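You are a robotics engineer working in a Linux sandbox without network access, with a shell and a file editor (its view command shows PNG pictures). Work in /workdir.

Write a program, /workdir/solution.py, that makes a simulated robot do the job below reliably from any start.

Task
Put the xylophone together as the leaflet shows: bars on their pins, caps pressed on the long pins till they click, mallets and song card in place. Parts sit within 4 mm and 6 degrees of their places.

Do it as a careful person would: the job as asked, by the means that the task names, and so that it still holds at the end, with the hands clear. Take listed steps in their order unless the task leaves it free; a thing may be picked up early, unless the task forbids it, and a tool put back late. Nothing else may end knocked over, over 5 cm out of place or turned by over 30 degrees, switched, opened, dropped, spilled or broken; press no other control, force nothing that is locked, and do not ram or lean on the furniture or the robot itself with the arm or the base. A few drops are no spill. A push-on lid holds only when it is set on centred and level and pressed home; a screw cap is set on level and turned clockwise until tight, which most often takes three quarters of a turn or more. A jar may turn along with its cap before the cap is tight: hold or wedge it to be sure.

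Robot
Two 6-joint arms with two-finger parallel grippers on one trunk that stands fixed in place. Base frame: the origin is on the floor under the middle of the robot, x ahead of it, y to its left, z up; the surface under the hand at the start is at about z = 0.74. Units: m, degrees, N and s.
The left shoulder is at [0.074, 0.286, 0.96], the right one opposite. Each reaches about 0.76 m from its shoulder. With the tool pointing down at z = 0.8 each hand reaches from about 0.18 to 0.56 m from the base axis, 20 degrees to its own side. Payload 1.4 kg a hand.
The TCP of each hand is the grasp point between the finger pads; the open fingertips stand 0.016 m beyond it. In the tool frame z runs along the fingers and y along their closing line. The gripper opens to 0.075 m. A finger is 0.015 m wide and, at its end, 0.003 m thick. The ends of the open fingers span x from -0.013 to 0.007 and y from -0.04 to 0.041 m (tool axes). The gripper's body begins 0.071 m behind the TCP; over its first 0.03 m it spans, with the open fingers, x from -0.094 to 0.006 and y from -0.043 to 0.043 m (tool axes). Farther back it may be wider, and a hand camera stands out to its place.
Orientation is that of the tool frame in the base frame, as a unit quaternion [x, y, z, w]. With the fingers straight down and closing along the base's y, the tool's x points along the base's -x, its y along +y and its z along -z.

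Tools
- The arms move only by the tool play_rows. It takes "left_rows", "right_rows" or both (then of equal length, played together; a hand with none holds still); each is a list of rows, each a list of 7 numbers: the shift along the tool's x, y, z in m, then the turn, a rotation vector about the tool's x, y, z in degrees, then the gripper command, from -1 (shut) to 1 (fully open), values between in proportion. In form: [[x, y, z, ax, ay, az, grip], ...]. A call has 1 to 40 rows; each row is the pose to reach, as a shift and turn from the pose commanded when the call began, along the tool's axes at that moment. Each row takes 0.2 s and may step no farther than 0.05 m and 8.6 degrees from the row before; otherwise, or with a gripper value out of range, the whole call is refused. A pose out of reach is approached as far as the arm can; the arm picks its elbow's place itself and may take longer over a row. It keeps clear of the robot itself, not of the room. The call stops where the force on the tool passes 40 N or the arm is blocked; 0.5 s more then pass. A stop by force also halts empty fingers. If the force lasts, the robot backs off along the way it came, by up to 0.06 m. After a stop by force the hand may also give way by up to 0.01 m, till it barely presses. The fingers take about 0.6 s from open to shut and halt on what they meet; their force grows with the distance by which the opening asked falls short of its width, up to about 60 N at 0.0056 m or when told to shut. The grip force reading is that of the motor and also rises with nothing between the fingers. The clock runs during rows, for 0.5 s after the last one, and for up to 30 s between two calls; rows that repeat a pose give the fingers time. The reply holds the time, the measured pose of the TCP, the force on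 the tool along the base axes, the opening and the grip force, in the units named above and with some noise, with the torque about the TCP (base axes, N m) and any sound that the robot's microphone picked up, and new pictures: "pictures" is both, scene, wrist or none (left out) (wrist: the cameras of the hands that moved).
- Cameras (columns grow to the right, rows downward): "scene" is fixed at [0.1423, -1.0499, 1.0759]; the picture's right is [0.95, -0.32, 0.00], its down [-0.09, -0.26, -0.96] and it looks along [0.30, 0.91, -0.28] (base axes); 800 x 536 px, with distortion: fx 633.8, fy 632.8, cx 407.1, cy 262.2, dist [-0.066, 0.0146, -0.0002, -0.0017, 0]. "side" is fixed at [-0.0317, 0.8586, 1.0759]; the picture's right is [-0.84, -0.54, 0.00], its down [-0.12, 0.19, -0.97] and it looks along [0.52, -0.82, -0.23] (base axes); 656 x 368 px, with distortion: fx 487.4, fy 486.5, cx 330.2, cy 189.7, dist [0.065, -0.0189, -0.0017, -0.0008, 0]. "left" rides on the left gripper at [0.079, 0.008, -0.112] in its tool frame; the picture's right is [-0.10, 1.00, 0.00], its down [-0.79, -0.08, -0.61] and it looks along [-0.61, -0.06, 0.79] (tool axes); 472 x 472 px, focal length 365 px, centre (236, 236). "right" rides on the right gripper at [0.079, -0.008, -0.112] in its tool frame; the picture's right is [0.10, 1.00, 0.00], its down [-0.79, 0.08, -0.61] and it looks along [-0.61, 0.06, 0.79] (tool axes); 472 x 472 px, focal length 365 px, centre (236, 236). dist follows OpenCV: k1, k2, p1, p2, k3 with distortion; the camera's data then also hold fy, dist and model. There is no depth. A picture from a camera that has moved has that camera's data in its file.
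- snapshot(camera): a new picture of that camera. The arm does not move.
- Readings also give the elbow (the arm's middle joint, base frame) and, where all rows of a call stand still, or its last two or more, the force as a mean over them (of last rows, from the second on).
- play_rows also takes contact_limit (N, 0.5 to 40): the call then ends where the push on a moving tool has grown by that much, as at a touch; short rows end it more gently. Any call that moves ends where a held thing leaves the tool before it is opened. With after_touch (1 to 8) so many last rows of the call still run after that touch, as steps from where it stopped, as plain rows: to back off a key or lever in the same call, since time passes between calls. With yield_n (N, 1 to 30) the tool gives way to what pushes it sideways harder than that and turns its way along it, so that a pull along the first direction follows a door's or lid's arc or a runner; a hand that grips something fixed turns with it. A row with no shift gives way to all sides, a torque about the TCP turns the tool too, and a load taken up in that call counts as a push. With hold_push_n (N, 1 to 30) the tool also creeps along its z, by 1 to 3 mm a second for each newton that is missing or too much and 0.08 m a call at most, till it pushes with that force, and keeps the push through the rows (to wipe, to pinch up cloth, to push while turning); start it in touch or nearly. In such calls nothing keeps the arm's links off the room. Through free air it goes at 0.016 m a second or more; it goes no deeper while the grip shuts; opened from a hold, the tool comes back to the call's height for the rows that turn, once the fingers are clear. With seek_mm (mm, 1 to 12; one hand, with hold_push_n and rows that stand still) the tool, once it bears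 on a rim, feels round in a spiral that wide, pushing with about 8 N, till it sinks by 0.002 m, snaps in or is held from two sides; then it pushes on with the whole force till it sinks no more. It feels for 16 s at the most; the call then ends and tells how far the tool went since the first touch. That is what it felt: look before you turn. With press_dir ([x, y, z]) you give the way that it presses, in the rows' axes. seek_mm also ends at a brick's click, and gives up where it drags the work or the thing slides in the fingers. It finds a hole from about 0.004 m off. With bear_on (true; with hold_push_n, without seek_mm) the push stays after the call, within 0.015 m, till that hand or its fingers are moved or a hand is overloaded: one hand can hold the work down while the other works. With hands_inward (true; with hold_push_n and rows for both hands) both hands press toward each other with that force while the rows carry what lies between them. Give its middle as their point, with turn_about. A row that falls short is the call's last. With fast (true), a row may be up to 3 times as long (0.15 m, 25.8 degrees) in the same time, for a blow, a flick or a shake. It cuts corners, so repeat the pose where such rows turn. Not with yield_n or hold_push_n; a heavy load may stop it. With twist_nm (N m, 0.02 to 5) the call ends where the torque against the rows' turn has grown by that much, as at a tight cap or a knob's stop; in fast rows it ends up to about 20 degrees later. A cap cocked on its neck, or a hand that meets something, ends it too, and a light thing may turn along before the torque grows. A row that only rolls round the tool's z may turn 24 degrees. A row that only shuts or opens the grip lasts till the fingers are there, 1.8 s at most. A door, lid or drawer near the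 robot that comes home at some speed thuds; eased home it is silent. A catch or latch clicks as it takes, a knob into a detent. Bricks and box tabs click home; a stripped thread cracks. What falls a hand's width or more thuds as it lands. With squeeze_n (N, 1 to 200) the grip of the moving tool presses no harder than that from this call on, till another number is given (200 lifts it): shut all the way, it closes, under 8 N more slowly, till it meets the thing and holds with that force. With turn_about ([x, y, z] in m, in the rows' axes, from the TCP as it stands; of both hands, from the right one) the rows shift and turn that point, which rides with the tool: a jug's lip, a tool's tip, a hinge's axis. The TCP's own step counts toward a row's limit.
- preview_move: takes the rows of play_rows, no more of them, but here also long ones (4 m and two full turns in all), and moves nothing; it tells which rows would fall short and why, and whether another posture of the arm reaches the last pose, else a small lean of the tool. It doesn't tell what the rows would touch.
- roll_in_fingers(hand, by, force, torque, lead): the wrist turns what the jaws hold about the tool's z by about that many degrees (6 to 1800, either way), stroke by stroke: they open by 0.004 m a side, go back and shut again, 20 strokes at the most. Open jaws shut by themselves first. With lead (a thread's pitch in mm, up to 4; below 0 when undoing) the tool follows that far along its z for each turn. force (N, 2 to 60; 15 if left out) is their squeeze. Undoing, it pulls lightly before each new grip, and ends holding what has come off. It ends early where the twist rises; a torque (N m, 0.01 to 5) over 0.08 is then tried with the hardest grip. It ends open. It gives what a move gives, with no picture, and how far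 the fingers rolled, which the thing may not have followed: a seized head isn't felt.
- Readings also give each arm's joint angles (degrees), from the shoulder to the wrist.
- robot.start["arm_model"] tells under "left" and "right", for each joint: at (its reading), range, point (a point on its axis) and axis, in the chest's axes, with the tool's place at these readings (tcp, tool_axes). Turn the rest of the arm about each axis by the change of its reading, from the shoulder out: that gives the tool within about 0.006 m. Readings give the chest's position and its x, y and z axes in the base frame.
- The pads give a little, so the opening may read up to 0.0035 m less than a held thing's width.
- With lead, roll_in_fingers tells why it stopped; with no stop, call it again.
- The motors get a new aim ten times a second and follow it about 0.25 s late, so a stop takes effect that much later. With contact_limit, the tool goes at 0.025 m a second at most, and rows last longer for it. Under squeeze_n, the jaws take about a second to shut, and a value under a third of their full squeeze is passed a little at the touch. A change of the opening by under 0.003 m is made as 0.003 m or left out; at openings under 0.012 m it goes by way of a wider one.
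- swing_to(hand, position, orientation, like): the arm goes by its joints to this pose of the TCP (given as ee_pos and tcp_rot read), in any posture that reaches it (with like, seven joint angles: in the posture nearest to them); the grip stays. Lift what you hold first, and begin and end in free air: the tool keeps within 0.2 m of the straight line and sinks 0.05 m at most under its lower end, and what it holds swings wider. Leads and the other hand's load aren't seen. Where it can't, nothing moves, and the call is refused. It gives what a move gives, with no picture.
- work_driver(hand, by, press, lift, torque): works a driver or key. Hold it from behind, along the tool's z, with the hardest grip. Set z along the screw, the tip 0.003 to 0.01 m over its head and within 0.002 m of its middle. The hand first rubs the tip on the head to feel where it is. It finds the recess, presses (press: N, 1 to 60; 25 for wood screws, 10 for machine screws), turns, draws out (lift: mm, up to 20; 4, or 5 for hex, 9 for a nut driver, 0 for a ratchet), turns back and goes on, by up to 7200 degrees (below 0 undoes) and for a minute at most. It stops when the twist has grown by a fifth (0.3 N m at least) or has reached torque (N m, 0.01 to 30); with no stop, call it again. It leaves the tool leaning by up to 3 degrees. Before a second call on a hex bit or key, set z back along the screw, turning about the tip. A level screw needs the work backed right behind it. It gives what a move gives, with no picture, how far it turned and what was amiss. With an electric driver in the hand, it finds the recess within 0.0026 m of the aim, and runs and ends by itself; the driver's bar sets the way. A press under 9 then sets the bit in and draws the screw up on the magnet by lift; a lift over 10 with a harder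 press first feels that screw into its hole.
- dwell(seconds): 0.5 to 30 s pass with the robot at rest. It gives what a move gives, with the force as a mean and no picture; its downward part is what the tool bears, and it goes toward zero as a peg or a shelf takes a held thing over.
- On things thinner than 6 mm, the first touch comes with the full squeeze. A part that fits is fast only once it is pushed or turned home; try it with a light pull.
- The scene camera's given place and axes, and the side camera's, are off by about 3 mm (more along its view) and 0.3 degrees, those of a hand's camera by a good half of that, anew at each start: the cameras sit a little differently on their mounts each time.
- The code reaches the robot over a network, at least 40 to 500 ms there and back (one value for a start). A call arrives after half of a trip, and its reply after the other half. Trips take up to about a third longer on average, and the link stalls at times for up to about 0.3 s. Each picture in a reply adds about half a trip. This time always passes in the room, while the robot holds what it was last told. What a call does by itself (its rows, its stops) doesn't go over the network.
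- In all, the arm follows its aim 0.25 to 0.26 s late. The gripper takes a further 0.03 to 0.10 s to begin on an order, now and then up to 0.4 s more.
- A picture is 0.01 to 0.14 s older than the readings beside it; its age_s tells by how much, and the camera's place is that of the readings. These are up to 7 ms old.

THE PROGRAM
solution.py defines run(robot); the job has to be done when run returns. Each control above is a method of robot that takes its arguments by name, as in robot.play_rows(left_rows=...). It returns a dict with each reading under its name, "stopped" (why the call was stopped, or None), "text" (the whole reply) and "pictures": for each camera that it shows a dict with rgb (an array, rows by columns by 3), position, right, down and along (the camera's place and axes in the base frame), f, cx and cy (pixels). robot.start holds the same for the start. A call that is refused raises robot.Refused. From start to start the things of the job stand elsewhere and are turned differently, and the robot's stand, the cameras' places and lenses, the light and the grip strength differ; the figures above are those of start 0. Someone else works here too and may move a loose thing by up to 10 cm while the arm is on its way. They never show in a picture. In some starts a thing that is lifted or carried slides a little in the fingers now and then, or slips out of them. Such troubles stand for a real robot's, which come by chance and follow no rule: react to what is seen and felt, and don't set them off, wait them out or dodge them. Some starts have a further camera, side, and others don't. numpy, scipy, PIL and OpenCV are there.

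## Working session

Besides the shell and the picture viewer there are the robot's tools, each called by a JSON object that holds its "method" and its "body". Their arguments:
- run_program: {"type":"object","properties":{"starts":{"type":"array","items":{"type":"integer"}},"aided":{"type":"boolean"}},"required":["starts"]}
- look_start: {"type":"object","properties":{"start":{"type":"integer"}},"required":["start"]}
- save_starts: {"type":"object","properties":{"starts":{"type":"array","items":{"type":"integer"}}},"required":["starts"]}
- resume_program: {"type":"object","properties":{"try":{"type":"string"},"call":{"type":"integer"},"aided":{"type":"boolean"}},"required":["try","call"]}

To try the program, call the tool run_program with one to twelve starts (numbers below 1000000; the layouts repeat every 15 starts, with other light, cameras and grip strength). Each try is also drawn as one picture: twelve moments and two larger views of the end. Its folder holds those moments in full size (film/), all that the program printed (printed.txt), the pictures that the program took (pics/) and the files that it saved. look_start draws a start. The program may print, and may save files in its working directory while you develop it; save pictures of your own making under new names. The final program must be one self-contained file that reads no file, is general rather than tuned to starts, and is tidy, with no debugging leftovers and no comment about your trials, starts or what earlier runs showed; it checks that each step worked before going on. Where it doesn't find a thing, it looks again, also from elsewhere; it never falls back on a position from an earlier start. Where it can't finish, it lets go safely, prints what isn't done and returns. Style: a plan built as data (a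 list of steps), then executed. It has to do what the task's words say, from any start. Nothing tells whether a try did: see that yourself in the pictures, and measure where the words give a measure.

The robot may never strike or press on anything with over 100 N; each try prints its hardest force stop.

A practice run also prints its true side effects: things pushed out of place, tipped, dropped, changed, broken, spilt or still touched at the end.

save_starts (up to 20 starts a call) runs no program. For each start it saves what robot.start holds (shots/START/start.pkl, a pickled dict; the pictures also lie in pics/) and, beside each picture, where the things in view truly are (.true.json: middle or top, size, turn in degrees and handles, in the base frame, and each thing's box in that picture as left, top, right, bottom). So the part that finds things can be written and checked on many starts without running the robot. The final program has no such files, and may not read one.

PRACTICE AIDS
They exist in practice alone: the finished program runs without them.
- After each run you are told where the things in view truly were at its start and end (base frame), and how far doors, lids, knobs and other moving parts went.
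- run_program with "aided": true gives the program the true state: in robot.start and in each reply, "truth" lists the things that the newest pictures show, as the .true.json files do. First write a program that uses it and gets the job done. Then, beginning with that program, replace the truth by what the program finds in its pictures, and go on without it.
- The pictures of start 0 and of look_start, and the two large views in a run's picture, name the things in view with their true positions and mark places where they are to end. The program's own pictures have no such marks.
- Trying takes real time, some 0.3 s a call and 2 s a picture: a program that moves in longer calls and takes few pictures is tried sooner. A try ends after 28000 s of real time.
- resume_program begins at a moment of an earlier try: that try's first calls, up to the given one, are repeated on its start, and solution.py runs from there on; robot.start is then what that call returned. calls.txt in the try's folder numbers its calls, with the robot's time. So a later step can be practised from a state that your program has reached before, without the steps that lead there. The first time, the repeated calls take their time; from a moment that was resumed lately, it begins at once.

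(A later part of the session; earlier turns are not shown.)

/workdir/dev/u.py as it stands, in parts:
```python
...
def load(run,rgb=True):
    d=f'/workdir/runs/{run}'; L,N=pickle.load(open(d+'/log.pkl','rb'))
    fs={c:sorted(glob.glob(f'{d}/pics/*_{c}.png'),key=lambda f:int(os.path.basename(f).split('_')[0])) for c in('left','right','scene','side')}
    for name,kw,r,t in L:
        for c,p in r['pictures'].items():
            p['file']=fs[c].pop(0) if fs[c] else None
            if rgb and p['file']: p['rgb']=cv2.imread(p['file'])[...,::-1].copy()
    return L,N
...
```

```bash
cd /workdir && cat dev/c_vision.py
```

```text
# ----------------------------------------------------------------------------- pictures

# Material: lowest and highest hue in degrees, and least saturation, with the table balanced to grey.
MATERIALS = {"red": (-8, 9, 0.42), "orange": (15, 30, 0.67), "yellow": (41, 63, 0.53), "green": (86, 120, 0.28),
             "teal": (163, 187, 0.27), "blue": (202, 229, 0.3), "purple": (252, 294, 0.22), "pink": (-42, -8, 0.19),
             "felt": (-12, 12, 0.3), "wood": (28, 62, 0.2), "warm": (14, 64, 0.24)}


def ramp(x, low, high):
    return np.clip((x - low) / (high - low), 0, 1)


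def hue_and_saturation(rgb):
    hsv = cv2.cvtColor(rgb, cv2.COLOR_RGB2HSV)
    return (hsv[..., 0] + 50) % 360 - 50, hsv[..., 1] * hsv[..., 2] / (hsv[..., 2] + 3)


def likeness(hue, saturation, material):
    low, high, least = MATERIALS[material]
    return ramp(np.minimum(hue - low, high - hue), -2, 2) * ramp(saturation, least - 0.04, least + 0.04)


def finger_hulls(opening):
    """Convex point sets, in the tool frame, that cover the fingers and the gripper's body."""
    hulls = []
    for s in (-1, 1):
        tip, middle, top = ([(x, s * (opening / 2 + y), z) for x in (back, 0.006) for y in (0, thick)]
                            for back, thick, z in ((-0.006, 0.003, 0.016), (-0.029, 0.008, -0.008), (-0.08, 0.029, -0.06)))
        hulls += [tip + middle, middle + top]
    return hulls + [[(x, y, z) for x in (-0.094, 0.007) for y in (-0.05, 0.05) for z in (-0.062, -0.11)]]


class Look:
    """One picture of a hand camera, with the joint angles that it was taken at."""

    def __init__(self, arm, picture, opening):
        self.arm, self.raw = arm, np.asarray(picture["rgb"])
        self.f, self.centre = picture["f"], np.array([picture["cx"], picture["cy"]]) - 0.3
        self.size = np.array(self.raw.shape[1::-1])
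        axes = Rot.from_matrix(np.array([picture[k] for k in ("right", "down", "along")]).T).as_matrix()
        self.q = inverse(arm.hand, pose(axes, picture["position"]) @ inv(MOUNT[arm.hand]))
        self.slack = arm.slack
        self.gripper = np.zeros(self.raw.shape[:2], np.uint8)
        for hull in finger_hulls(opening):
            self.paint(self.gripper, apply(inv(MOUNT[arm.hand]), hull))
        self.gripper[int(self.centre[1] + 0.42 * self.f):] = 1
        self.gripper = cv2.dilate(self.gripper, np.ones((13, 13), np.uint8))
        self.camera = arm.camera(self.q, self.slack)

    @property
    def rgb(self):
        return self.raw * self.arm.balance

    def pixels(self, X):
        return X[..., :2] / np.maximum(X[..., 2:], 0.01) * self.f + self.centre

    def project(self, points):
        return self.pixels(apply(inv(self.camera), points))

    def on_plane(self, uv, z):
        rays = np.c_[(np.asarray(uv, float) - self.centre) / self.f, np.ones(len(uv))] @ self.camera[:3, :3].T
        return self.camera[:3, 3] + rays * (z - self.camera[2, 3]) / np.minimum(rays[:, 2:], -0.02)

    def paint(self, mask, X):
        if X[:, 2].max() > 0.02:
            cv2.fillConvexPoly(mask, cv2.convexHull(np.round(self.pixels(X)).astype(np.int32)), 1)

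    def covered(self, things):
        """The pixels that the gripper or these things hide."""
        mask = np.zeros_like(self.gripper)
        for thing in things:
            for box in thing.boxes:
                self.paint(mask, apply(inv(self.camera) @ thing.T, box.corners))
        return cv2.dilate(mask, np.ones((7, 7), np.uint8)) | self.gripper

    def clear(self, uv, mask, border=4):
        ok = (uv.min(-1) > border) & ((self.size - uv).min(-1) > border + 1)
        ok[ok] = mask[np.round(uv[ok][:, 1]).astype(int), np.round(uv[ok][:, 0]).astype(int)] == 0
        return ok

    def table_pixels(self):
        uv = np.stack(np.meshgrid(*[np.arange(8, n - 8, 8) for n in self.size]), -1).reshape(-1, 2)
        where, rgb = self.on_plane(uv, TABLE), self.raw[uv[:, 1], uv[:, 0]] + 1.0
        return rgb[self.clear(uv, self.gripper) & (np.abs(where[:, :2] - (0.44, 0.1)) < (0.24, 0.55)).all(1)
                   & (np.ptp(rgb, axis=1) < 0.25 * rgb.max(1))]

    def table_level(self):
        rgb = self.table_pixels()
        return np.median(rgb) if len(rgb) > 20 else 140.0

    def sample(self, uv):
        uv = uv.astype(np.float32)
        return cv2.remap(self.raw, uv[..., 0], uv[..., 1], cv2.INTER_LINEAR,
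                         borderMode=cv2.BORDER_REPLICATE) * self.arm.balance


def find_edges(look, uv, normal, reach, material, mask):
    """How far along each normal the material ends, in pixels; NaN where it shows no clean edge."""
    steps = np.arange(-reach - 3, reach + 4)
    line = uv[:, None] + steps[:, None] * normal[:, None]
    along = normal[:, None, ::-1] * (1, -1)
    colour = (look.sample(line) + look.sample(line + along) + look.sample(line - along)) / 3
    hue, saturation = hue_and_saturation(colour)
    if material == "white":
        level = np.log(colour.min(-1) + 10)
        score = np.minimum(4 * (level[:, 1:-5] - level[:, 5:-1]), 1) * (saturation[:, 1:-5] < 0.22)
        score += 0.5 * (level[:, 2:-4] - level[:, 4:-2]) * (score > 0)
    else:
        like = likeness(hue, saturation, material)
        score = (like[:, :-6] + like[:, 1:-5] + like[:, 2:-4] - like[:, 4:-2] - like[:, 5:-1] - like[:, 6:]) / 3
    free = look.clear(line, mask, 1)
    score = score * (free[:, :-6] & free[:, 6:])
    best = np.argmax(score - 0.25 * np.abs(steps[3:-3]) / reach, 1)
    rows = np.arange(len(uv))
    window = colour[rows[:, None], best[:, None] + np.arange(7)]
    inside, outside = window[:, :2].mean(1), window[:, -2:].mean(1)
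    if material == "white":
        slope = np.maximum(-np.diff(window.min(-1), axis=1), 0) ** 2
        offset = slope @ np.arange(-2.5, 3) / (slope.sum(1) + 1e-6)
    else:
        apart = inside - unit(outside) * (inside * unit(outside)).sum(1, keepdims=True)
        share = (window * apart[:, None]).sum(-1) / ((apart * apart).sum(1)[:, None] + 1e-6)
        offset = np.clip(share[:, 1:-1], 0, 1).sum(1) - 2.5
    return np.where(score[rows, best] > 0.55, steps[3:-3][best] + offset, np.nan)


def find_pin_tips(look, uv, depth, reach):
    """The middles of the grey tips near these pixels; NaN where there is none."""
    found = np.full(uv.shape, np.nan)
    for k, (point, size) in enumerate(zip(uv, 0.0016 * look.f / depth)):
        half = int(reach + 3 * size)
        grid = point + np.stack(np.meshgrid(*[np.arange(-half, half + 1)] * 2), -1)
        saturation = hue_and_saturation(look.sample(grid))[1]
        grey = ramp(-saturation, -min(0.42, 0.8 * np.median(saturation)), -0.1)
        blob = cv2.GaussianBlur(grey, (0, 0), 0.8 * size) - cv2.GaussianBlur(grey, (0, 0), 2 * size)
        blob[norm(grid - point) > reach] = 0
        peak = np.unravel_index(blob.argmax(), blob.shape)
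        weight = grey * np.exp(-(norm(grid - grid[peak]) / (2 * size)) ** 2)
        if blob[peak] > 0.12 and grey[norm(grid - grid[peak]) > 3 * size].mean() < 0.1:
            found[k] = (weight[..., None] * grid).sum((0, 1)) / weight.sum()
    return found


class Fit:
    """A thing as one picture shows it: its pose in the camera, how sure that is, and how much of it was seen."""

    def __init__(self, look, thing, in_camera, information, seen, expected, pins):
        self.look, self.thing, self.in_camera, self.information = look, thing, in_camera, information
        self.seen, self.share, self.pins = seen, seen / max(expected, 1), pins
        self.T = look.camera @ in_camera


def match_outline(look, thing, Z, reach, mask, pins):
    """Model points, the pixels where they are found, and normals; also the counts of expected points and of pins."""
    eye, matches, expected = inv(Z)[:3, 3], [np.zeros((0, 8))], 0
    for outline in thing.outlines:
        points, run, out = outline(eye)
        uv = look.pixels(apply(Z, points))
        normal = unit(look.pixels(apply(Z, points + 1e-4 * run)) - uv)[:, ::-1] * (1, -1)
        normal *= np.sign(((look.pixels(apply(Z, points + 1e-4 * out)) - uv) * normal).sum(1, keepdims=True))
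        ok = (apply(Z, points)[:, 2] > 0.04) & look.clear(uv + 3 * normal, mask) & look.clear(uv - 3 * normal, mask)
        if ok.any():
            offset = find_edges(look, uv[ok], normal[ok], reach, outline.material, mask)
            matches.append(np.c_[points[ok], uv[ok] + offset[:, None] * normal[ok], normal[ok], np.ones(ok.sum())])
            expected += ok.sum()
    if len(pins) and reach <= 8:
        X = apply(Z, pins)
        ok = (X[:, 2] > 0.04) & (X[:, 2] < 0.36) & look.clear(look.pixels(X), mask, 8)
        tips = find_pin_tips(look, look.pixels(X[ok]), X[ok, 2], reach + 2)
        matches += [np.c_[pins[ok], tips, np.tile(normal + (0,), (len(tips), 1))] for normal in ((1, 0), (0, 1))]
    matches = np.concatenate(matches)
    return matches[np.isfinite(matches[:, 3])], expected


def fit_thing(look, thing, T, spread, reaches=(10, 5, 3), mask=None, pins=()):
    """Moves the pose T until the thing's outline lies on the picture's edges.

    spread is the covariance of T, or its six standard deviations, in the thing's own axes.
    """
    prior = np.linalg.inv(spread if np.ndim(spread) == 2 else np.diag(np.square(spread)))
    mask = look.gripper if mask is None else mask
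    Z = start = inv(look.camera) @ T
    swell = 0.0
    for reach in reaches:
        matches, expected = match_outline(look, thing, Z, reach, mask, pins)
        if len(matches) < 8:
            return None
        points, target, normal, is_edge = matches[:, :3], matches[:, 3:5], matches[:, 5:7], matches[:, 7]
        for scale in np.geomspace(max(reach / 2, 1.0), max(reach / 8, 0.7), 5):
            X = apply(Z, points)
            miss = ((look.pixels(X) - target) * normal).sum(1) + swell * is_edge
            slope = np.c_[normal, -(normal * X[:, :2]).sum(1) / X[:, 2]] * look.f / X[:, 2:] @ Z[:3, :3]
            J = np.c_[slope, np.cross(points, slope), is_edge]
            weight = np.where(is_edge, 1.0, 1.5) / (1 + (miss / (scale * (2 - is_edge))) ** 2) ** 2
            H = J.T @ (J * weight[:, None]) + np.diag([0] * 6 + [8.0])
            gradient = J.T @ (weight * miss) + np.r_[prior @ vector6(inv(start) @ Z), 8.0 * swell]
            move = -np.linalg.solve(H + np.pad(prior, (0, 1)), gradient)
            Z, swell = Z @ step6(move[:6]), swell + move[6]
    information = H[:6, :6] - np.outer(H[:6, 6], H[6, :6]) / H[6, 6]
    fit = Fit(look, thing, Z, information, int((np.abs(miss[is_edge > 0]) < 1.3).sum()), expected,
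              int((np.abs(miss[is_edge == 0]) < 2.5).sum() // 2))
    fit.debug = (points, target, normal, is_edge, miss, swell)
    return fit


# ----------------------------------------------------------------------------- the table from above

CELL, GRID_ORIGIN, GRID_SHAPE = 0.003, np.array([0.15, -0.75]), (550, 250)
CELLS = GRID_ORIGIN + CELL * np.stack(np.meshgrid(np.arange(GRID_SHAPE[1]), np.arange(GRID_SHAPE[0])), -1)


def from_above(look, height):
    """A picture laid onto a level plane: the cells that it covers, their colours, and how well it sees each."""
    first = np.maximum(((look.camera[1::-1, 3] - GRID_ORIGIN[::-1] - 0.6) / CELL).astype(int), 0)
    region = np.s_[first[0]:first[0] + int(1.2 / CELL), first[1]:]
    C = inv(look.camera)
    X = CELLS[region].astype(np.float32) @ C[:3, :2].T.astype(np.float32) + np.float32(apply(C, UP * (TABLE + height)))
    uv, distance = look.pixels(X), norm(X)
    seen = look.clear(uv, look.gripper, 2) & (X[..., 2] > 0.03) & (distance < 0.65)
    return region, look.sample(uv), seen * (look.camera[2, 3] - TABLE - height) / distance ** 4


class TopView:
    """What several pictures show on a level plane."""

    def __init__(self, looks, height):
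        rows, numbers = [], np.arange(np.prod(GRID_SHAPE)).reshape(GRID_SHAPE)
        for look in looks:
            region, rgb, weight = from_above(look, height)
            seen = weight > 0
            rows.append([numbers[region][seen], weight[seen], rgb.min(-1)[seen] / look.table_level()]
                        + [part[seen] for part in hue_and_saturation(rgb)])
        self.cells, self.weight, self.white, self.hue, self.saturation = map(np.concatenate, zip(*rows))

    def average(self, like):
        """From -1 for no to 1 for yes, for each cell; 0 where no picture saw it."""
        total, weight = (np.bincount(self.cells, w, np.prod(GRID_SHAPE)) for w in (self.weight * (2 * like - 1), self.weight))
        return np.float32(total / (weight + 0.2)).reshape(GRID_SHAPE)

    def of(self, *materials):
        return self.average(np.max([ramp(self.white, 1.2, 1.4) if m == "white" else likeness(self.hue, self.saturation, m)
                                    for m in materials], 0))


def footprint(thing, grow=0.0, T=None):
    """The cells under a thing."""
    mask = np.zeros(GRID_SHAPE, np.uint8)
    for box in thing.boxes:
        corners = apply(thing.T if T is None else T, Box(box.T[:3, 3], box.half + grow, yaw_of(box.T)).corners)
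        cv2.fillConvexPoly(mask, cv2.convexHull(np.round((corners[:, :2] - GRID_ORIGIN) / CELL).astype(np.int32)), 1)
    return mask > 0


def search_shape(layers, angles, allowed=None, count=1):
    """Best level poses for a pattern. Each layer is an evidence map, a box in the pattern, a rim and a weight."""
    radius = int(max(norm(box.corners[:, :2]).max() + rim for _, box, rim, _ in layers) / CELL) + 1
    grid = CELL * np.stack(np.meshgrid(np.arange(-radius, radius + 1), np.arange(-radius, radius + 1), [0]), -1)[:, :, 0]
    best, best_angle = np.full(GRID_SHAPE, -9.0), np.zeros(GRID_SHAPE)
    for angle in angles:
        score = 0
        for layer, box, rim, weight in layers:
            local = (grid @ rz(angle) - box.T[:3, 3]) @ box.T[:3, :3]
            outside = (np.abs(local[..., :2]) - box.half[:2]).max(-1)
            inner, band = ramp(outside, CELL / 2, -CELL / 2), 1.0 * ((outside > CELL / 2) & (outside < rim))
            kernel = inner / inner.sum() - band / max(band.sum(), 1)
            score = score + weight / 2 * cv2.filter2D(layer, -1, kernel, borderType=cv2.BORDER_CONSTANT)
        best_angle[score > best] = angle
        best = np.maximum(best, score)
    if allowed is not None:
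        best[~allowed] = -9
    found = []
    for _ in range(count):
        cell = np.unravel_index(best.argmax(), GRID_SHAPE)
        found.append((best[cell], flat(*CELLS[cell], best_angle[cell])))
        best[norm(CELLS - CELLS[cell]) < 0.02] = -9
    return found


def cap_evidence(looks, height=CAP_HEIGHT):
    """For each cell, how much brighter a white disc there is than most of what lies around it."""
    total, weights = np.zeros(GRID_SHAPE), np.full(GRID_SHAPE, 0.2)
    around = np.round(ring(0.014, 0, 8)[:, :2] / CELL).astype(int)
    for look in looks:
        region, rgb, weight = from_above(look, height)
        rgb = cv2.blur(rgb, (3, 3))
        white = rgb.min(-1)
        rim = np.sort([np.roll(white, tuple(d), (0, 1)) for d in around], 0)[-3]
        weight = weight * cv2.erode((weight > 0).astype(np.uint8), np.ones((5, 5), np.uint8))
        brighter = white / np.maximum(rim, 0.8 * look.table_level()) - 1
        total[region] += weight * np.clip(brighter, 0, 0.4) * (hue_and_saturation(rgb)[1] < 0.15)
        weights[region] += weight
    return total / weights


# ----------------------------------------------------------------------------- calibration

# What an arm's readings leave out: joint offsets, its foot's pose, its camera's pose, sag per N m, and backlash.
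ERROR_MEAN = np.r_[np.zeros(8), -0.003, np.radians([0, -0.85, 0]), np.zeros(6),
                   np.radians([0, 0.08, 0, 0.3, 0, 0]), np.radians([-0.09, -0.07, -0.02, -0.06, -0.19, -0.13])]
ERROR_SPREAD = np.r_[np.radians([0.5, 1, 1.5, 3, 2, 3]), 0.011, 0.004, 0.005, np.radians([0.3, 0.4, 0.1]),
                     [0.002] * 3, np.radians([0.2] * 3), np.radians([0.01, 0.08, 0.2, 0.6, 0.6, 0.5]),
                     np.radians([0.05] * 6)]
VIEW_NOISE = np.diag(np.r_[[0.0004] * 3, np.radians([0.1] * 3)] ** 2)
LEVEL_MOVES = np.eye(6)[:, [0, 1, 5]]


class ArmModel:
    """Tells where an arm's tool and camera truly are for given readings. slack is each joint's last way, -1 to 1."""

    def __init__(self, hand):
        self.hand, self.errors = hand, ERROR_MEAN.copy()
        self.slack, self.balance = np.zeros(6), np.ones(3, np.float32)

    def foot(self):
        return pose(p=PAN_AXIS[self.hand]) @ step6(self.errors[6:12]) @ pose(p=-PAN_AXIS[self.hand])

    def bend(self, q, slack):
        e = self.errors
        return np.degrees(e[:6] + e[18:24] * gravity_torque(self.hand, q) + e[24:] * slack)

    def tool(self, q, slack=0.0):
        return self.foot() @ forward(self.hand, q + self.bend(q, slack))

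    def camera(self, q, slack=0.0):
        return self.tool(q, slack) @ self.mount()

    def mount(self):
        return MOUNT[self.hand] @ step6(self.errors[12:18])

    def camera_slopes(self, q, slack):
        """How the camera moves with each of the errors, as twists in the base frame."""
        _, points, axes = chain(self.hand, q + self.bend(q, slack))
        joints = adjoint(self.foot()) @ np.r_[np.cross(points, axes).T, axes.T]
        return np.c_[joints, adjoint(pose(p=PAN_AXIS[self.hand])), adjoint(self.camera(q, slack)),
                     joints * gravity_torque(self.hand, q), joints * slack]

    def angles(self, T, slack=0.0):
        """The readings at which the tool truly has the pose T."""
        bent = q = inverse(self.hand, inv(self.foot()) @ T)
        for _ in range(2):
            q = bent - self.bend(q, slack)
        return q


def fit_weight(fit):
    """A fit's information once the unsteadiness of the arm is allowed for."""
    A = adjoint(inv(fit.in_camera))
    return np.linalg.solve(np.eye(6) + fit.information @ A @ VIEW_NOISE @ A.T, fit.information)


def calibrate(arms, fits):
    """Adjusts the arms' errors, and the poses of the things lying flat on the table, to agree with all fits."""
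    things = list({fit.thing.name: fit.thing for fit in fits}.values())
    n = len(ERROR_SPREAD)
    size = n * len(arms) + 3 * len(things)
    weights = [fit_weight(fit) for fit in fits]
    for scale in (3000.0, 1000.0, 300.0, 100.0, 30.0, 30.0):
        prior = np.r_[np.tile(ERROR_SPREAD ** -2, len(arms)), np.ones(3 * len(things))]
        H = np.diag(prior)
        gradient = prior * np.r_[np.concatenate([a.errors - ERROR_MEAN for a in arms]), np.zeros(3 * len(things))]
        views = {v: (v.arm.camera(v.q, v.slack), v.arm.camera_slopes(v.q, v.slack)) for v in {f.look for f in fits}}
        for fit, weight in zip(fits, weights):
            camera, slopes = views[fit.look]
            miss = vector6(inv(camera @ fit.in_camera) @ fit.thing.T)
            J = np.zeros((6, size))
            J[:, n * arms.index(fit.look.arm):][:, :n] = -adjoint(inv(fit.thing.T)) @ slopes
            J[:, n * len(arms) + 3 * things.index(fit.thing):][:, :3] = LEVEL_MOVES
            fit.miss = miss @ weight @ miss
            weight = weight / (1 + fit.miss / scale)
            H += J.T @ weight @ J
            gradient += J.T @ weight @ miss
        move = -np.linalg.solve(H, gradient)
        for k, arm in enumerate(arms):
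            arm.errors = arm.errors + move[n * k:][:n]
        for k, thing in enumerate(things):
            thing.T = thing.T @ step6(LEVEL_MOVES @ move[n * len(arms) + 3 * k:][:3])


def balance_colours(arm, looks):
    """Finds the gains that make the table grey in this arm's camera."""
    rgb = np.concatenate([look.table_pixels() for look in looks if look.arm is arm])
    arm.balance = np.float32(1 / np.median(rgb / rgb.mean(1, keepdims=True), 0))


def first_bar_fits(look, bars):
    """Fits of the bars that lie wholly in a picture, needing only a rough idea of where the camera is."""
    hue, saturation = hue_and_saturation(cv2.GaussianBlur(look.rgb, (0, 0), 1.0))
    edge = cv2.dilate(np.pad(look.gripper[3:-3, 3:-3], 3, constant_values=1), np.ones((3, 3), np.uint8)) > 0
    fits = []
    for bar in bars:
        blobs = (likeness(hue, saturation, COLOURS[bar.index]) > 0.5).astype(np.uint8)
        count, labels, stats, _ = cv2.connectedComponentsWithStats(blobs)
        for k in range(1, count):
            if stats[k, cv2.CC_STAT_AREA] < 400 or edge[labels == k].any():
                continue
            points = look.on_plane(np.argwhere(labels == k)[:, ::-1], TABLE + BAR_HEIGHT / 2)
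            (x, y), (a, b), angle = cv2.minAreaRect(points[:, :2].astype(np.float32))
            if 0.65 < max(a, b) / bar_length(bar.index) < 1.5 and min(a, b) < 0.06 and 0.1 < x < 0.95:
                T = flat(x, y, angle + 90 * (b > a))
                fit = fit_thing(look, bar, T, [0.04] * 3 + [0.08] * 3, (20, 10, 5, 3))
                if fit and fit.share > 0.75 and abs(fit.T[2, 3] - TABLE) < 0.05:
                    fits.append(fit)
    return fits
```

```bash
cd /workdir && cat dev/d_scene.py && cat dev/exp4.py && cat dev/u.py && cat dev/z_log.py && cat tmp/t1.py
```

```text
# ----------------------------------------------------------------------------- finding the things

PINS = np.array([pin_place(i, long) for i in range(8) for long in (False, True)])
ON_TABLE = np.array([0.01, 0.01, 0.0003, 0.002, 0.002, 0.1])
RESTING = {"mallet": np.array([0.01, 0.01, 0.008, 0.001, 0.12, 0.1]),
           "cap": np.array([0.005, 0.005, 0.0005, 0.002, 0.002, 0.001]),
           "card": np.array([0.002, 0.0006, 0.0005, 0.035, 0.002, 0.01])}


def refine(thing, T, looks, others=(), reaches=(12, 6, 3)):
    """The pose near T that suits all pictures best, and the fits that agree with it."""
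    spread, start, fits = RESTING.get(thing.kind, ON_TABLE), T, []
    looks = [look for look in looks if norm(look.camera[:3, 3] - T[:3, 3]) < 0.58]
    masks = [look.covered(others) for look in looks]
    loose = np.hypot(spread, [0.001] * 3 + [0.003] * 3)
    for first in range(2):
        fits = [fit_thing(look, thing, T, loose, reaches[first:], mask) for look, mask in zip(looks, masks)]
        fits = [fit for fit in fits if fit and fit.share > 0.4 and fit.seen >= 10]
        for scale in (1000.0, 100.0, 20.0):
            H = np.diag(spread ** -2)
            gradient = H @ vector6(inv(start) @ T)
            for fit in fits:
                miss, weight = vector6(inv(fit.T) @ T), fit_weight(fit)
                fit.miss = miss @ weight @ miss
                weight = weight / (1 + fit.miss / scale)
                H, gradient = H + weight, gradient + weight @ miss
            T = T @ step6(-np.linalg.solve(H, gradient))
    return T, [fit for fit in fits if fit.miss < 60]


class Scene:
    """All that stands on the table."""

    def __init__(self):
        self.frame, self.card = make_frame(), make_card()
        self.stand, self.rack, self.leaflet = make_stand(), make_rack(), make_leaflet()
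        self.bars = [make_bar(i) for i in range(8)]
        self.caps = [make_cap(i) for i in range(8)]
        self.mallets = [make_mallet(i) for i in range(2)]
        self.things = [self.frame, *self.bars, *self.mallets, self.stand, self.card, self.rack, self.leaflet, *self.caps]

    def known(self, *left_out):
        return [thing for thing in self.things if thing.T is not None and thing not in left_out]

    def taken(self, things, grow=0.0):
        return np.any([np.zeros(GRID_SHAPE, bool)] + [footprint(t, grow) for t in things if t.T is not None], 0)

    def in_front(self, thing):
        """The things that may hide this one."""
        if thing.kind == "frame":
            return [t for t in self.known(thing) if t.seat is not None or t.kind == "mallet"]
        return [t for t in self.known(thing) if t.kind == "card" or (t.kind == "mallet" and thing.kind == "bar")]

    def guesses(self, thing, looks, tops):
        """Likely poses of a thing with their scores, from its pattern as seen from above. tops caches the views."""
        def seen(height, *materials):
            if height not in tops:
                tops[height] = TopView(looks, height)
            return tops[height].of(*materials)

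        solid = [t for t in self.known(thing) if t.kind in ("frame", "fixture")]
        allowed = ~self.taken(solid)
        if thing is self.frame:
            rails = [(seen(FELT_TOP, "felt"), box, 0.02, 0.25) for box in thing.boxes if 0.15 < box.half[0] < 0.17]
            return search_shape([(seen(0.008, "warm", "felt"), thing.boxes[0], 0.015, 0.5)] + rails, range(0, 360, 4))
        if thing.kind == "bar":
            layer = seen(0.008, COLOURS[thing.index])
            layer[~allowed | self.taken(self.mallets)] = 0
            return search_shape([(layer, thing.boxes[0], 0.012, 1.0)], range(0, 180, 6), allowed, 2)
        if thing.kind == "mallet":
            ball, handle = seen(0.014, "red"), seen(0.014, "wood")
            others = self.taken([m for m in self.mallets if m is not thing], 0.003)
            handle[~allowed | others], ball[~allowed | others] = -0.5, -1
            found = search_shape([(ball, Box((0, 0, 0), [0.008] * 3), 0.014, 0.5), (handle, thing.boxes[1], 0.012, 0.5)],
                                 range(0, 360, 4), allowed, 2)
            return [(score, shifted(T, UP * 0.013)) for score, T in found]
        if thing.kind == "cap":
            if "caps" not in tops:
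                tops["caps"] = cv2.GaussianBlur(cap_evidence(looks), (0, 0), 0.8)
            layer = tops["caps"] * ~self.taken(solid + [c for c in self.caps if c is not thing], 0.005)
            layer *= (norm(CELLS - (0.1, 0.1)) < 0.85) & (CELLS[..., 0] > 0.19)
            cell = np.unravel_index(layer.argmax(), GRID_SHAPE)
            return [(3 * layer[cell], flat(*CELLS[cell]))]
        if thing is self.card:
            return [(1.0, shifted(self.stand.T, UP * 0.006))] if self.stand.T is not None else []
        if thing is self.leaflet:
            layer = seen(0.0, "white")
            foot = [(layer, Box((0.01, 0, 0), (0.01, 0.21, 1)), 0, 1.0), (layer, Box((-0.012, 0, 0), (0.01, 0.21, 1)), 0, -0.7)]
            ends = [(layer, Box((0.006, y, 0), (0.006, 0.012, 1)), 0, -0.15) for y in (-0.23, 0.23)]
            return search_shape(foot + ends, range(-12, 13, 2), (CELLS[..., 0] > 0.55) & (CELLS[..., 0] < 0.84))
        layer = seen(0.008, "warm")
        layer[self.taken(self.known(thing), 0.004)] = -0.5
        allowed &= norm(CELLS - (0.3, 0.1)) < 0.7
        return search_shape([(layer, thing.boxes[0], 0.015, 1.0)], range(0, 180, 4), allowed, 2)

    def locate(self, thing, looks, tops=None):
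        """Looks for a thing anywhere in these pictures. Sets its pose and tells whether it was found."""
        best = None
        for score, T in self.guesses(thing, looks, {} if tops is None else tops):
            if score < 0.25:
                continue
            if not thing.outlines:
                best = (score, T)
                break
            T, fits = refine(thing, T, looks, self.in_front(thing))
            support = score * sum(fit.seen * fit.share for fit in fits)
            if fits and (best is None or support > best[0]):
                best = (support, T)
        thing.score = best and (round(float(score), 2), round(best[0]))
        thing.T = best and best[1]
        return best is not None

    def calibrate_roughly(self, arms, looks):
        """A first calibration, on the bars that single pictures show whole."""
        fits = []
        for bar in self.bars[1:]:
            own = [fit for look in looks for fit in first_bar_fits(look, [bar])]
            if own:
                places = np.array([fit.T[:2, 3] for fit in own])
                middle = own[np.argmin(norm(places[:, None] - places).sum(1))].T
                bar.T = flat(*middle[:2, 3], yaw_of(middle))
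                for fit in own:
                    if abs(wrap(yaw_of(fit.T) - yaw_of(middle))) > 90:
                        half_turn = pose(rz(180))
                        fit.in_camera = fit.in_camera @ half_turn
                        fit.information = adjoint(half_turn) @ fit.information @ adjoint(half_turn)
                fits += [fit for fit in own if norm(fit.T[:2, 3] - middle[:2, 3]) < 0.1]
        self.adjust(arms, looks, fits)

    def calibrate_finely(self, arms, looks):
        """Calibrates on all that the pictures show of the frame and the bars."""
        for reaches, size in (((14, 7, 4), 0.01), ((5, 3), 0.004)):
            fits = [fit_thing(look, thing, thing.T, [size] * 3 + [3 * size] * 3, reaches, look.covered(self.in_front(thing)))
                    for look in looks for thing in [self.frame] + self.bars
                    if thing.T is not None and norm(thing.T[:3, 3] - look.camera[:3, 3]) < 0.55]
            self.adjust(arms, looks, [fit for fit in fits if fit and fit.share > 0.5 and fit.seen > 20])

    def adjust(self, arms, looks, fits):
        self.fits = fits
        calibrate(arms, fits)
        for look in looks:
            look.camera = look.arm.camera(look.q, look.slack)

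    def interpret(self, arms, looks):
        """Calibrates the arms and finds all things in pictures of the untouched table."""
        for arm in arms:
            balance_colours(arm, looks)
        self.calibrate_roughly(arms, looks)
        tops = {}
        for thing in [self.frame] + self.bars:
            score, T = self.guesses(thing, looks, tops)[0]
            thing.T = T if score > 0.25 else None
        self.calibrate_finely(arms, looks)
        tops = {}
        for thing in [self.leaflet, *self.mallets, *self.bars, self.rack, self.stand, self.card, *self.caps]:
            self.locate(thing, looks, tops)


SURVEY = [(.21,.03,.93,20,20),(.37,.10,1.01,85,-20),(.26,.25,.98,-45,5),(.46,.16,.95,-90,15),(.52,.18,.92,-20,20),(.54,.29,.94,-20,20),(.54,.41,.94,5,20),
          (.52,.47,.95,30,20),(.49,.52,.93,-10,20),(.38,.60,.98,-70,-20),(.32,.48,.96,-70,-5),(.26,.42,.95,-5,20),(.21,.53,.97,-5,-5)]
class A:
    def __init__(s, robot, h): s.robot, s.h, s.grip = robot, h, 1.0
    def swing(s, T):
        q = inverse(s.h, T)
        s.robot.swing_to(hand=s.h, position=T[:3, 3].tolist(), orientation=Rot.from_matrix(T[:3, :3]).as_quat().tolist(), like=np.insert(q, 2, 0).tolist()); s.aim = q
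    def go(s, q, hold=2, **kw):
        T0 = forward(s.h, s.aim); n = 1
        while True:
            Ts = [forward(s.h, s.aim + (q - s.aim) * k / n) for k in range(n + 1)]
            d = np.array([vector6(inv(a) @ b) for a, b in zip(Ts, Ts[1:])])
            if norm(d[:, :3]).max() < .045 and np.degrees(norm(d[:, 3:])).max() < 8: break
            n += 1
        rows = [vector6(inv(T0) @ T) for T in Ts[1:] + Ts[-1:] * hold]
        s.aim = q
        return s.robot.play_rows(**{s.h + '_rows': [[*r[:3].tolist(), *np.degrees(r[3:]).tolist(), s.grip] for r in rows]}, **kw)
def run(robot):
    fr = [t for t in robot.start['truth'] if 'frame' in t['name']][0]; c = np.array(fr['centre'])
    arms = {h: A(robot, h) for h in SIDE}
    park = {h: pose(tool_rot(30 * s, 0), [0.27, 0.45 * s, 0.98]) for h, s in SIDE.items()}
    for h in ('right', 'left'): arms[h].swing(park[h])
    for h, s in SIDE.items():
        a = arms[h]; a.grip = -0.8
        for x, y, z, hd, t in SURVEY[::-1]:
            r = a.go(inverse(h, pose(tool_rot(hd * s, t), [x, y * s, z])), pictures='wrist')
            if r['stopped']: print(r['stopped'])
        rng = np.random.default_rng(1); n = 0; Q = []
        for k in range(3000):
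            R = tool_rot(rng.uniform(-130, 130), rng.uniform(-15, 25), rng.uniform(-20, 20))
            d = R @ MOUNT[h][:3, :3] @ unit(np.array([0, -.3, 1])); D = rng.uniform(.25, .42)
            cam = np.array([c[0], c[1], .76]) + np.r_[rng.uniform(-.06, .06, 2), 0] - d * D
            T = pose(R, cam - R @ MOUNT[h][:3, 3]); q = inverse(h, T)
            if margin(q) > 8 and q[2] > 48 and T[2, 3] > .88 and T[0, 3] < .55 and T[0, 3] > .24 and T[1, 3] * s > -.15 and cam[0] > .2: Q.append(q)
        if Q:
            Q = np.array(Q); sel = [0]
            for k in range(5): sel.append(np.argmax(np.min([norm((Q - Q[i]) * [2, 2, 2, 2, 2, 1]) for i in sel], 0)))
            for q in sorted(Q[sel].tolist(), key=lambda q: q[5]):
                r = a.go(np.array(q), pictures='wrist')
                if r['stopped']: print(r['stopped'])
        a.go(inverse(h, park[h]))
import sys; sys.path.insert(0,'/workdir/dev')
import pickle, json, glob, cv2, numpy as np
np.set_printoptions(precision=4,suppress=True,linewidth=170)
def start(s): return pickle.load(open(f'/workdir/shots/{s}/start.pkl','rb'))
def truth(s):
    T={}
    for f in glob.glob(f'/workdir/shots/{s}/pics/*.true.json'):
        for t in json.load(open(f))['things']: T[(t['name'],tuple(t['centre']))]=t
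    return list(T.values())
def zoom(im,k): return cv2.resize(im,None,fx=k,fy=k,interpolation=cv2.INTER_CUBIC if k>1 else cv2.INTER_AREA)
def sheet(ims,n,path='/workdir/tmp/a.png',rgb=True):
    H=max(i.shape[0] for i in ims);W=max(i.shape[1] for i in ims); m=(len(ims)+n-1)//n
    o=np.zeros((m*H,n*W,3),np.uint8)
    for j,i in enumerate(ims):
        if i.ndim==2: i=np.dstack([i]*3)
        o[j//n*H:j//n*H+i.shape[0], j%n*W:j%n*W+i.shape[1]]=i
    cv2.imwrite(path,o[...,::-1] if rgb else o)

import os
def load(run,rgb=True):
    d=f'/workdir/runs/{run}'; L,N=pickle.load(open(d+'/log.pkl','rb'))
    fs={c:sorted(glob.glob(f'{d}/pics/*_{c}.png'),key=lambda f:int(os.path.basename(f).split('_')[0])) for c in('left','right','scene','side')}
    for name,kw,r,t in L:
        for c,p in r['pictures'].items():
            p['file']=fs[c].pop(0) if fs[c] else None
            if rgb and p['file']: p['rgb']=cv2.imread(p['file'])[...,::-1].copy()
    return L,N
RUN=lambda s: f'{5 if s<12 else 6:03d}_start{s}'
def survey(s,run=None):
    import lib
    L,N=load(run or RUN(s)); arms={h:lib.ArmModel(h) for h in lib.SIDE}; looks=[]; prev={}
    for n,k,r,t in L:
        for h,a in arms.items():
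            q=np.delete(r[h+'_joint angles'],2)
            a.slack=np.clip(a.slack+(q-prev.get(h,q))/.5,-1,1); prev[h]=q
            if n!='start' and h in r['pictures']: looks.append(lib.Look(a,r['pictures'][h],r[h+'_opening']))
    return arms,looks
def topdraw(sc,looks,k=2,extra=()):
    import lib
    tot=np.zeros(lib.GRID_SHAPE+(3,)); W=np.full(lib.GRID_SHAPE,1e-3)
    for l in looks:
        r,rgb,w=lib.from_above(l,.008); w=w**3/1e3; tot[r]+=rgb*w[...,None]; W[r]+=w
    o=zoom(np.clip(tot/W[...,None],0,255).astype(np.uint8),k)
    for t in sc.known():
        for b in t.boxes[:1 if t.name=='leaflet' else 99]:
            p=((lib.apply(t.T,b.corners)[:,:2]-lib.GRID_ORIGIN)/lib.CELL+.5)*k-.5
            cv2.polylines(o,[cv2.convexHull(np.round(p*16).astype(np.int32))],True,(0,0,0) if t.kind!='cap' else (255,0,0),1,cv2.LINE_AA,4)
    return np.ascontiguousarray(o.transpose(1,0,2)[::-1,::-1])
def tru(s):
    import lib
    T={}; 
    for t in truth(s):
        c=t['centre']; n=t['name']
        if 'bar' in n: T[lib.COLOURS[round((.15-t['size'][1])/.007)]+' bar']=lib.flat(c[0],c[1],t['yaw']+90)
        elif 'frame' in n: T['frame']=lib.flat(c[0],c[1],t['yaw'])
        else: T.setdefault(n,[]).append(t)
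    return T
def show(fits,k=1,im=None):
    import lib
    look=fits[0].look; o=zoom(np.clip(look.rgb,0,255).astype(np.uint8),k) if im is None else im
    for f in fits:
        P,tg,n,e,miss,sw=f.debug; uv=look.pixels(lib.apply(f.in_camera,P))
        for p,t,m,ee in zip(uv,tg,miss,e):
            c=lambda p:tuple(np.round(((p+.5)*k-.5)*16).astype(int).tolist())
            cv2.circle(o,c(t),14,(0,255,0) if abs(m)<1.3 else (255,0,255),-1,cv2.LINE_AA,4)
            cv2.circle(o,c(p),8,(0,0,255),-1,cv2.LINE_AA,4)
    return o


# ---- development only
import pickle, time
class Logged:
    def __init__(s, robot):
        s.robot, s.start, s.Refused, s.log = robot, robot.start, robot.Refused, []
        s.keep('start', {}, robot.start)
    def keep(s, name, kw, r):
        r = dict(r); r['pictures'] = {c: {k: v for k, v in p.items() if k != 'rgb'} for c, p in (r.get('pictures') or {}).items()}
        s.log.append((name, kw, r, time.process_time()))
    def __getattr__(s, name):
        def call(**kw):
            r = getattr(s.robot, name)(**kw); s.keep(name, kw, r); return r
        return call
NOTE = []
_run = run
def run(robot):
    R = Logged(robot)
    try: _run(R)
    finally: pickle.dump((R.log, NOTE), open('log.pkl', 'wb'))
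import sys,time; sys.path.insert(0,'/workdir/dev')
from u import *; from lib import *
for s in map(int,sys.argv[1:]):
    t0=time.time(); arms,looks=survey(s); A=list(arms.values()); TT=tru(s); sc=Scene(); sc.interpret(A,looks)
    ok=[b for b in sc.bars+[sc.frame] if b.T is not None]
    P=np.array([b.T[:2,3] for b in ok]); Q=np.array([TT[b.name][:2,3] for b in ok]); c=lambda X:(X-X.mean(0))@[1,1j]
    G=flat(*Q.mean(0),np.degrees(np.angle((c(Q)*c(P).conj()).sum())),0)@flat(*-P.mean(0),0,0)
    e=np.array([np.r_[(G@b.T-TT[b.name])[:2,3]*1000,wrap(yaw_of(G@b.T)-yaw_of(TT[b.name]),180)] for b in ok])
    def near(name,things,off):
        X=[apply(G@t.T,off) for t in things if t.T is not None]
        return [round(min([norm(x-t['centre']) for x in X]+[9])*1e3,1) for t in TT[name]]
    print(s,round(time.time()-t0),'gauge',(G[:2,3]*1e3).round(),round(yaw_of(G),1),'bars',abs(e).max(0).round(1),'caps',np.array(near('pin cap',sc.caps,(0,0,.007))),'mal',np.array(near('xylophone mallet',sc.mallets,(-.0665,0,0))),'card',near('song card',[sc.card],(0,0,.035))[0],'missing',[t.name for t in sc.things if t.T is None])
    print('    ',' '.join(f'{t.name[:3]}:{t.score[0]}/{t.score[1]}' for t in sc.things if getattr(t,'score',None) and t.kind!='bar'))
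    cv2.imwrite(f'/workdir/tmp/top{s}.png',topdraw(sc,looks)[...,::-1])
    pickle.dump(({h:(a.errors,a.balance) for h,a in arms.items()},{t.name:t.T for t in sc.things},G),open(f'/workdir/tmp/sc{s}.pkl','wb'))
```

```bash
cd /workdir && cat dev/exp3.py dev/expc.py && python3 -c "
import pickle
L,N=pickle.load(open('runs/005_start11/log.pkl','rb'))
print(L[0][2].keys()); print(L[4][2]['text']); print(L[4][2].keys()); print(L[4][2]['pictures'])
"; cat runs/005_start11/calls.txt | head -20; ls runs/005_start11 runs/005_start11/film
```

```text
KP = np.array([80, 80, 80, 10, 10, 10.])
def jac(h, q):
    T, p, a = fk(h, q, True); return np.r_[np.cross(a, T[:3, 3] - p).T, a.T]
def run(robot):
    LOG.append(('start', robot.start))
    try: go(robot)
    finally: pickle.dump(LOG, open('log.pkl', 'wb'))
def go(robot):
    fr = [t for t in robot.start['truth'] if 'frame' in t['name']][0]
    c = np.array(fr['centre']); F = pose(rz(np.radians(fr['yaw'])), [c[0], c[1], .74])
    R_, L_ = A(robot, 'right'), A(robot, 'left')
    R_.swing(pose(tool_rot(-30, 0), [0.27, -0.45, 0.98]))
    a = L_
    T0 = pose(tool_rot(0, 10), [0.42, 0.08, 0.85])
    a.swing(T0); a.still(2)
    q0 = ik(a.h, T0)
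    for gi, g in enumerate([[0, 1, 0, 0, 0, 0], [0, 0, .8, 0, 0, 0], [0, 0, 0, .7, 0, 0], [.35, 0, 0, 0, .7, .7]]):
        for v in list(np.arange(0.2, 2.3, 0.2)) + list(np.arange(2.0, -2.1, -0.2)) + [-1.6, -1.2, -0.8, -0.4, 0]:
            a.play([fk(a.h, q0 + v * np.array(g))] * 2, 'stair%d' % gi)
    # grip the near rail and drag
    p = (F @ [-0.08, -0.024, 0.04, 1])[:3]; R = tool_rot(fr['yaw'], 20)
    a.grip = 0.2
    a.line(pose(R, p + [0, 0, 0.06]), 'over'); a.still(1, 'over', pictures='wrist')
    a.line(pose(R, p), 'down', step=0.01)
    a.line(pose(R, a.cmd[:3, 3] + p - a.T()[:3, 3]), 'down', step=0.01)
    a.grip = -1; a.still(4, 'shut', pictures='wrist')
    P0 = a.T()
    for k in range(1, 9):
        T = pose(P0[:3, :3], P0[:3, 3] + np.array([-0.012, -0.004, 0]) * k); q = ik(a.h, T)
        f = np.array([-6., -2, 0]); m = np.cross((F @ [0, 0, 0, 1])[:3] - P0[:3, 3], f) * [0, 0, 1]
        a.line(fk(a.h, q + np.degrees(jac(a.h, q).T @ np.r_[f, m] / KP)), 'drag', step=0.005)
        print((a.T()[:3, 3] - T[:3, 3]).round(4), Rot.from_matrix(a.T()[:3, :3] @ T[:3, :3].T).as_rotvec(degrees=True).round(1), a.r['left_ft_force'], a.r['left_opening'])
    a.line(a.T(), 'relax', step=0.01); a.still(1, 'held', pictures='both')
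    P0 = a.T(); q = ik(a.h, P0)
    for f in (3, 6, 9, 12, 15, 20, 10, 0):
        a.line(fk(a.h, q + np.degrees(jac(a.h, q).T @ np.r_[0, 0, -f, 0, 0, 0] / KP)), 'press', step=0.005, hold=3)
        print(f, (a.T()[:3, 3] - P0[:3, 3]).round(4), Rot.from_matrix(a.T()[:3, :3] @ P0[:3, :3].T).as_rotvec(degrees=True).round(1), a.r['left_ft_force'], a.r['left_ft_torque'])
    a.grip = 0.2; a.still(3, 'open')
    a.line(pose(a.cmd[:3, :3], a.cmd[:3, 3] + [0, 0, 0.12]), 'up')
import pickle, time
LOG = []
class A:
    def __init__(s, robot, h):
        s.robot, s.h, s.grip, s.cmd = robot, h, 1.0, None
    def note(s, tag, r):
        r = dict(r); r['cmd'] = s.cmd.copy(); r['hand'] = s.h; r['grip'] = s.grip; r['real'] = time.time(); LOG.append((tag, r)); s.r = r
        if r.get('stopped'): print(tag, 'STOP', r['stopped'])
        return r
    def q(s): return np.delete(s.r[s.h + '_joint angles'], 2)
    def T(s): return pose(Rot.from_quat(s.r[s.h + '_tcp_rot']).as_matrix(), s.r[s.h + '_ee_pos'])
    def swing(s, T, tag='swing'):
        like = [float(v) for v in np.insert(ik(s.h, T), 2, 0.0)]
        r = s.robot.swing_to(hand=s.h, position=T[:3, 3].tolist(), orientation=Rot.from_matrix(T[:3, :3]).as_quat().tolist(), like=like)
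        s.cmd = T; return s.note(tag, r)
    def play(s, Ts, tag='play', **kw):
        rows = []
        for T in Ts:
            D = np.linalg.inv(s.cmd) @ T
            rows.append([*D[:3, 3].tolist(), *Rot.from_matrix(D[:3, :3]).as_rotvec(degrees=True).tolist(), s.grip])
        r = s.robot.play_rows(**{s.h + '_rows': rows}, **kw); s.cmd = Ts[-1]
        return s.note(tag, r)
    def line(s, T, tag='line', step=0.03, hold=1, **kw):
        w = Rot.from_matrix(s.cmd[:3, :3].T @ T[:3, :3]).as_rotvec(); d = T[:3, 3] - s.cmd[:3, 3]
        n = max(1, int(np.ceil(max(np.linalg.norm(d) / step, np.degrees(np.linalg.norm(w)) / 7))))
        return s.play([pose(s.cmd[:3, :3] @ Rot.from_rotvec(w * k / n).as_matrix(), s.cmd[:3, 3] + d * k / n) for k in range(1, n + 1)] + [T] * hold, tag, **kw)
    def still(s, n=1, tag='still', **kw): return s.play([s.cmd] * n, tag, **kw)
dict_keys(['stopped', 'text', 'clock', 'left_ee_pos', 'left_tcp_rot', 'left_ft_force', 'left_ft_torque', 'left_opening', 'left_grip_force', 'left_joint angles', 'left_elbow', 'right_ee_pos', 'right_tcp_rot', 'right_ft_force', 'right_ft_torque', 'right_opening', 'right_grip_force', 'right_joint angles', 'right_elbow', 'chest position', 'chest axes', 'truth', 'pictures', 'arm_model'])
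clock: 6.1
left_ee_pos: [0.257, 0.4235, 0.9525]
left_tcp_rot: [0.046, 0.986, -0.005, 0.162]
left_ft_force: [2.9, 2.9, 1.7]
left_mean force: [1.64, 2.41, 1.92]
left_ft_torque: [0.04, 0.12, 0.0]
left_opening: 0.0079
left_grip_force: 0.1
left_joint angles: [-33.8, -14.8, 0.0, 123.1, 56.9, 78.5, -37.7]
left_elbow: [0.02, 0.2742, 1.2151]
right_ee_pos: [0.2742, -0.4529, 0.9782]
right_tcp_rot: [0.263, 0.965, -0.002, 0.001]
right_ft_force: [3.2, -0.8, 0.2]
right_mean force: [2.95, -1.74, 0.88]
right_ft_torque: [-0.04, -0.05, -0.05]
right_opening: 0.0749
right_grip_force: 0.0
right_joint angles: [-34.7, 7.4, 0.0, 97.1, 75.3, 90.2, -4.2]
right_elbow: [0.104, -0.3311, 1.2221]
left joints allow a turn about the tool's z of: [80.0, -170.0]
chest position: [-0.0001, 0.0, 0.96]
chest axes: [[1.0, 0.0, 0.0], [0.0, 1.0, 0.0], [0.0, 0.0, 1.0]]
dict_keys(['stopped', 'text', 'clock', 'left_ee_pos', 'left_tcp_rot', 'left_ft_force', 'left_mean force', 'left_ft_torque', 'left_opening', 'left_grip_force', 'left_joint angles', 'left_elbow', 'right_ee_pos', 'right_tcp_rot', 'right_ft_force', 'right_mean force', 'right_ft_torque', 'right_opening', 'right_grip_force', 'right_joint angles', 'right_elbow', "left joints allow a turn about the tool's z of", 'chest position', 'chest axes', 'truth', 'pictures'])
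{'left': {'position': array([0.1481, 0.4409, 1.0337]), 'right': array([0.1854, 0.9821, 0.0348]), 'down': array([ 0.54  , -0.1315,  0.8313]), 'along': array([ 0.821 , -0.1353, -0.5547]), 'f': 364.8, 'cx': 236.0, 'cy': 236.0, 'age_s': 0.038}}
1 1.4 s swing_to
2 2.3 s swing_to
3 4.3 s play_rows
4 6.1 s play_rows
5 8.9 s play_rows
6 10.7 s play_rows
7 13.6 s play_rows
8 15.8 s play_rows
9 17.6 s play_rows
10 19.6 s play_rows
11 21.2 s play_rows
12 24.0 s play_rows
13 26.2 s play_rows
14 30.6 s play_rows
15 33.7 s play_rows
16 38.8 s play_rows
17 41.0 s play_rows
18 44.0 s play_rows
19 46.6 s play_rows
20 50.0 s play_rows
runs/005_start11:
calls.txt
film
film.png
log.pkl
pics
printed.txt
solution.py

runs/005_start11/film:
00_0s.png
01_14s.png
02_20s.png
03_34s.png
04_39s.png
05_50s.png
06_56s.png
07_69s.png
08_74s.png
09_92s.png
10_100s.png
11_108s.png
```

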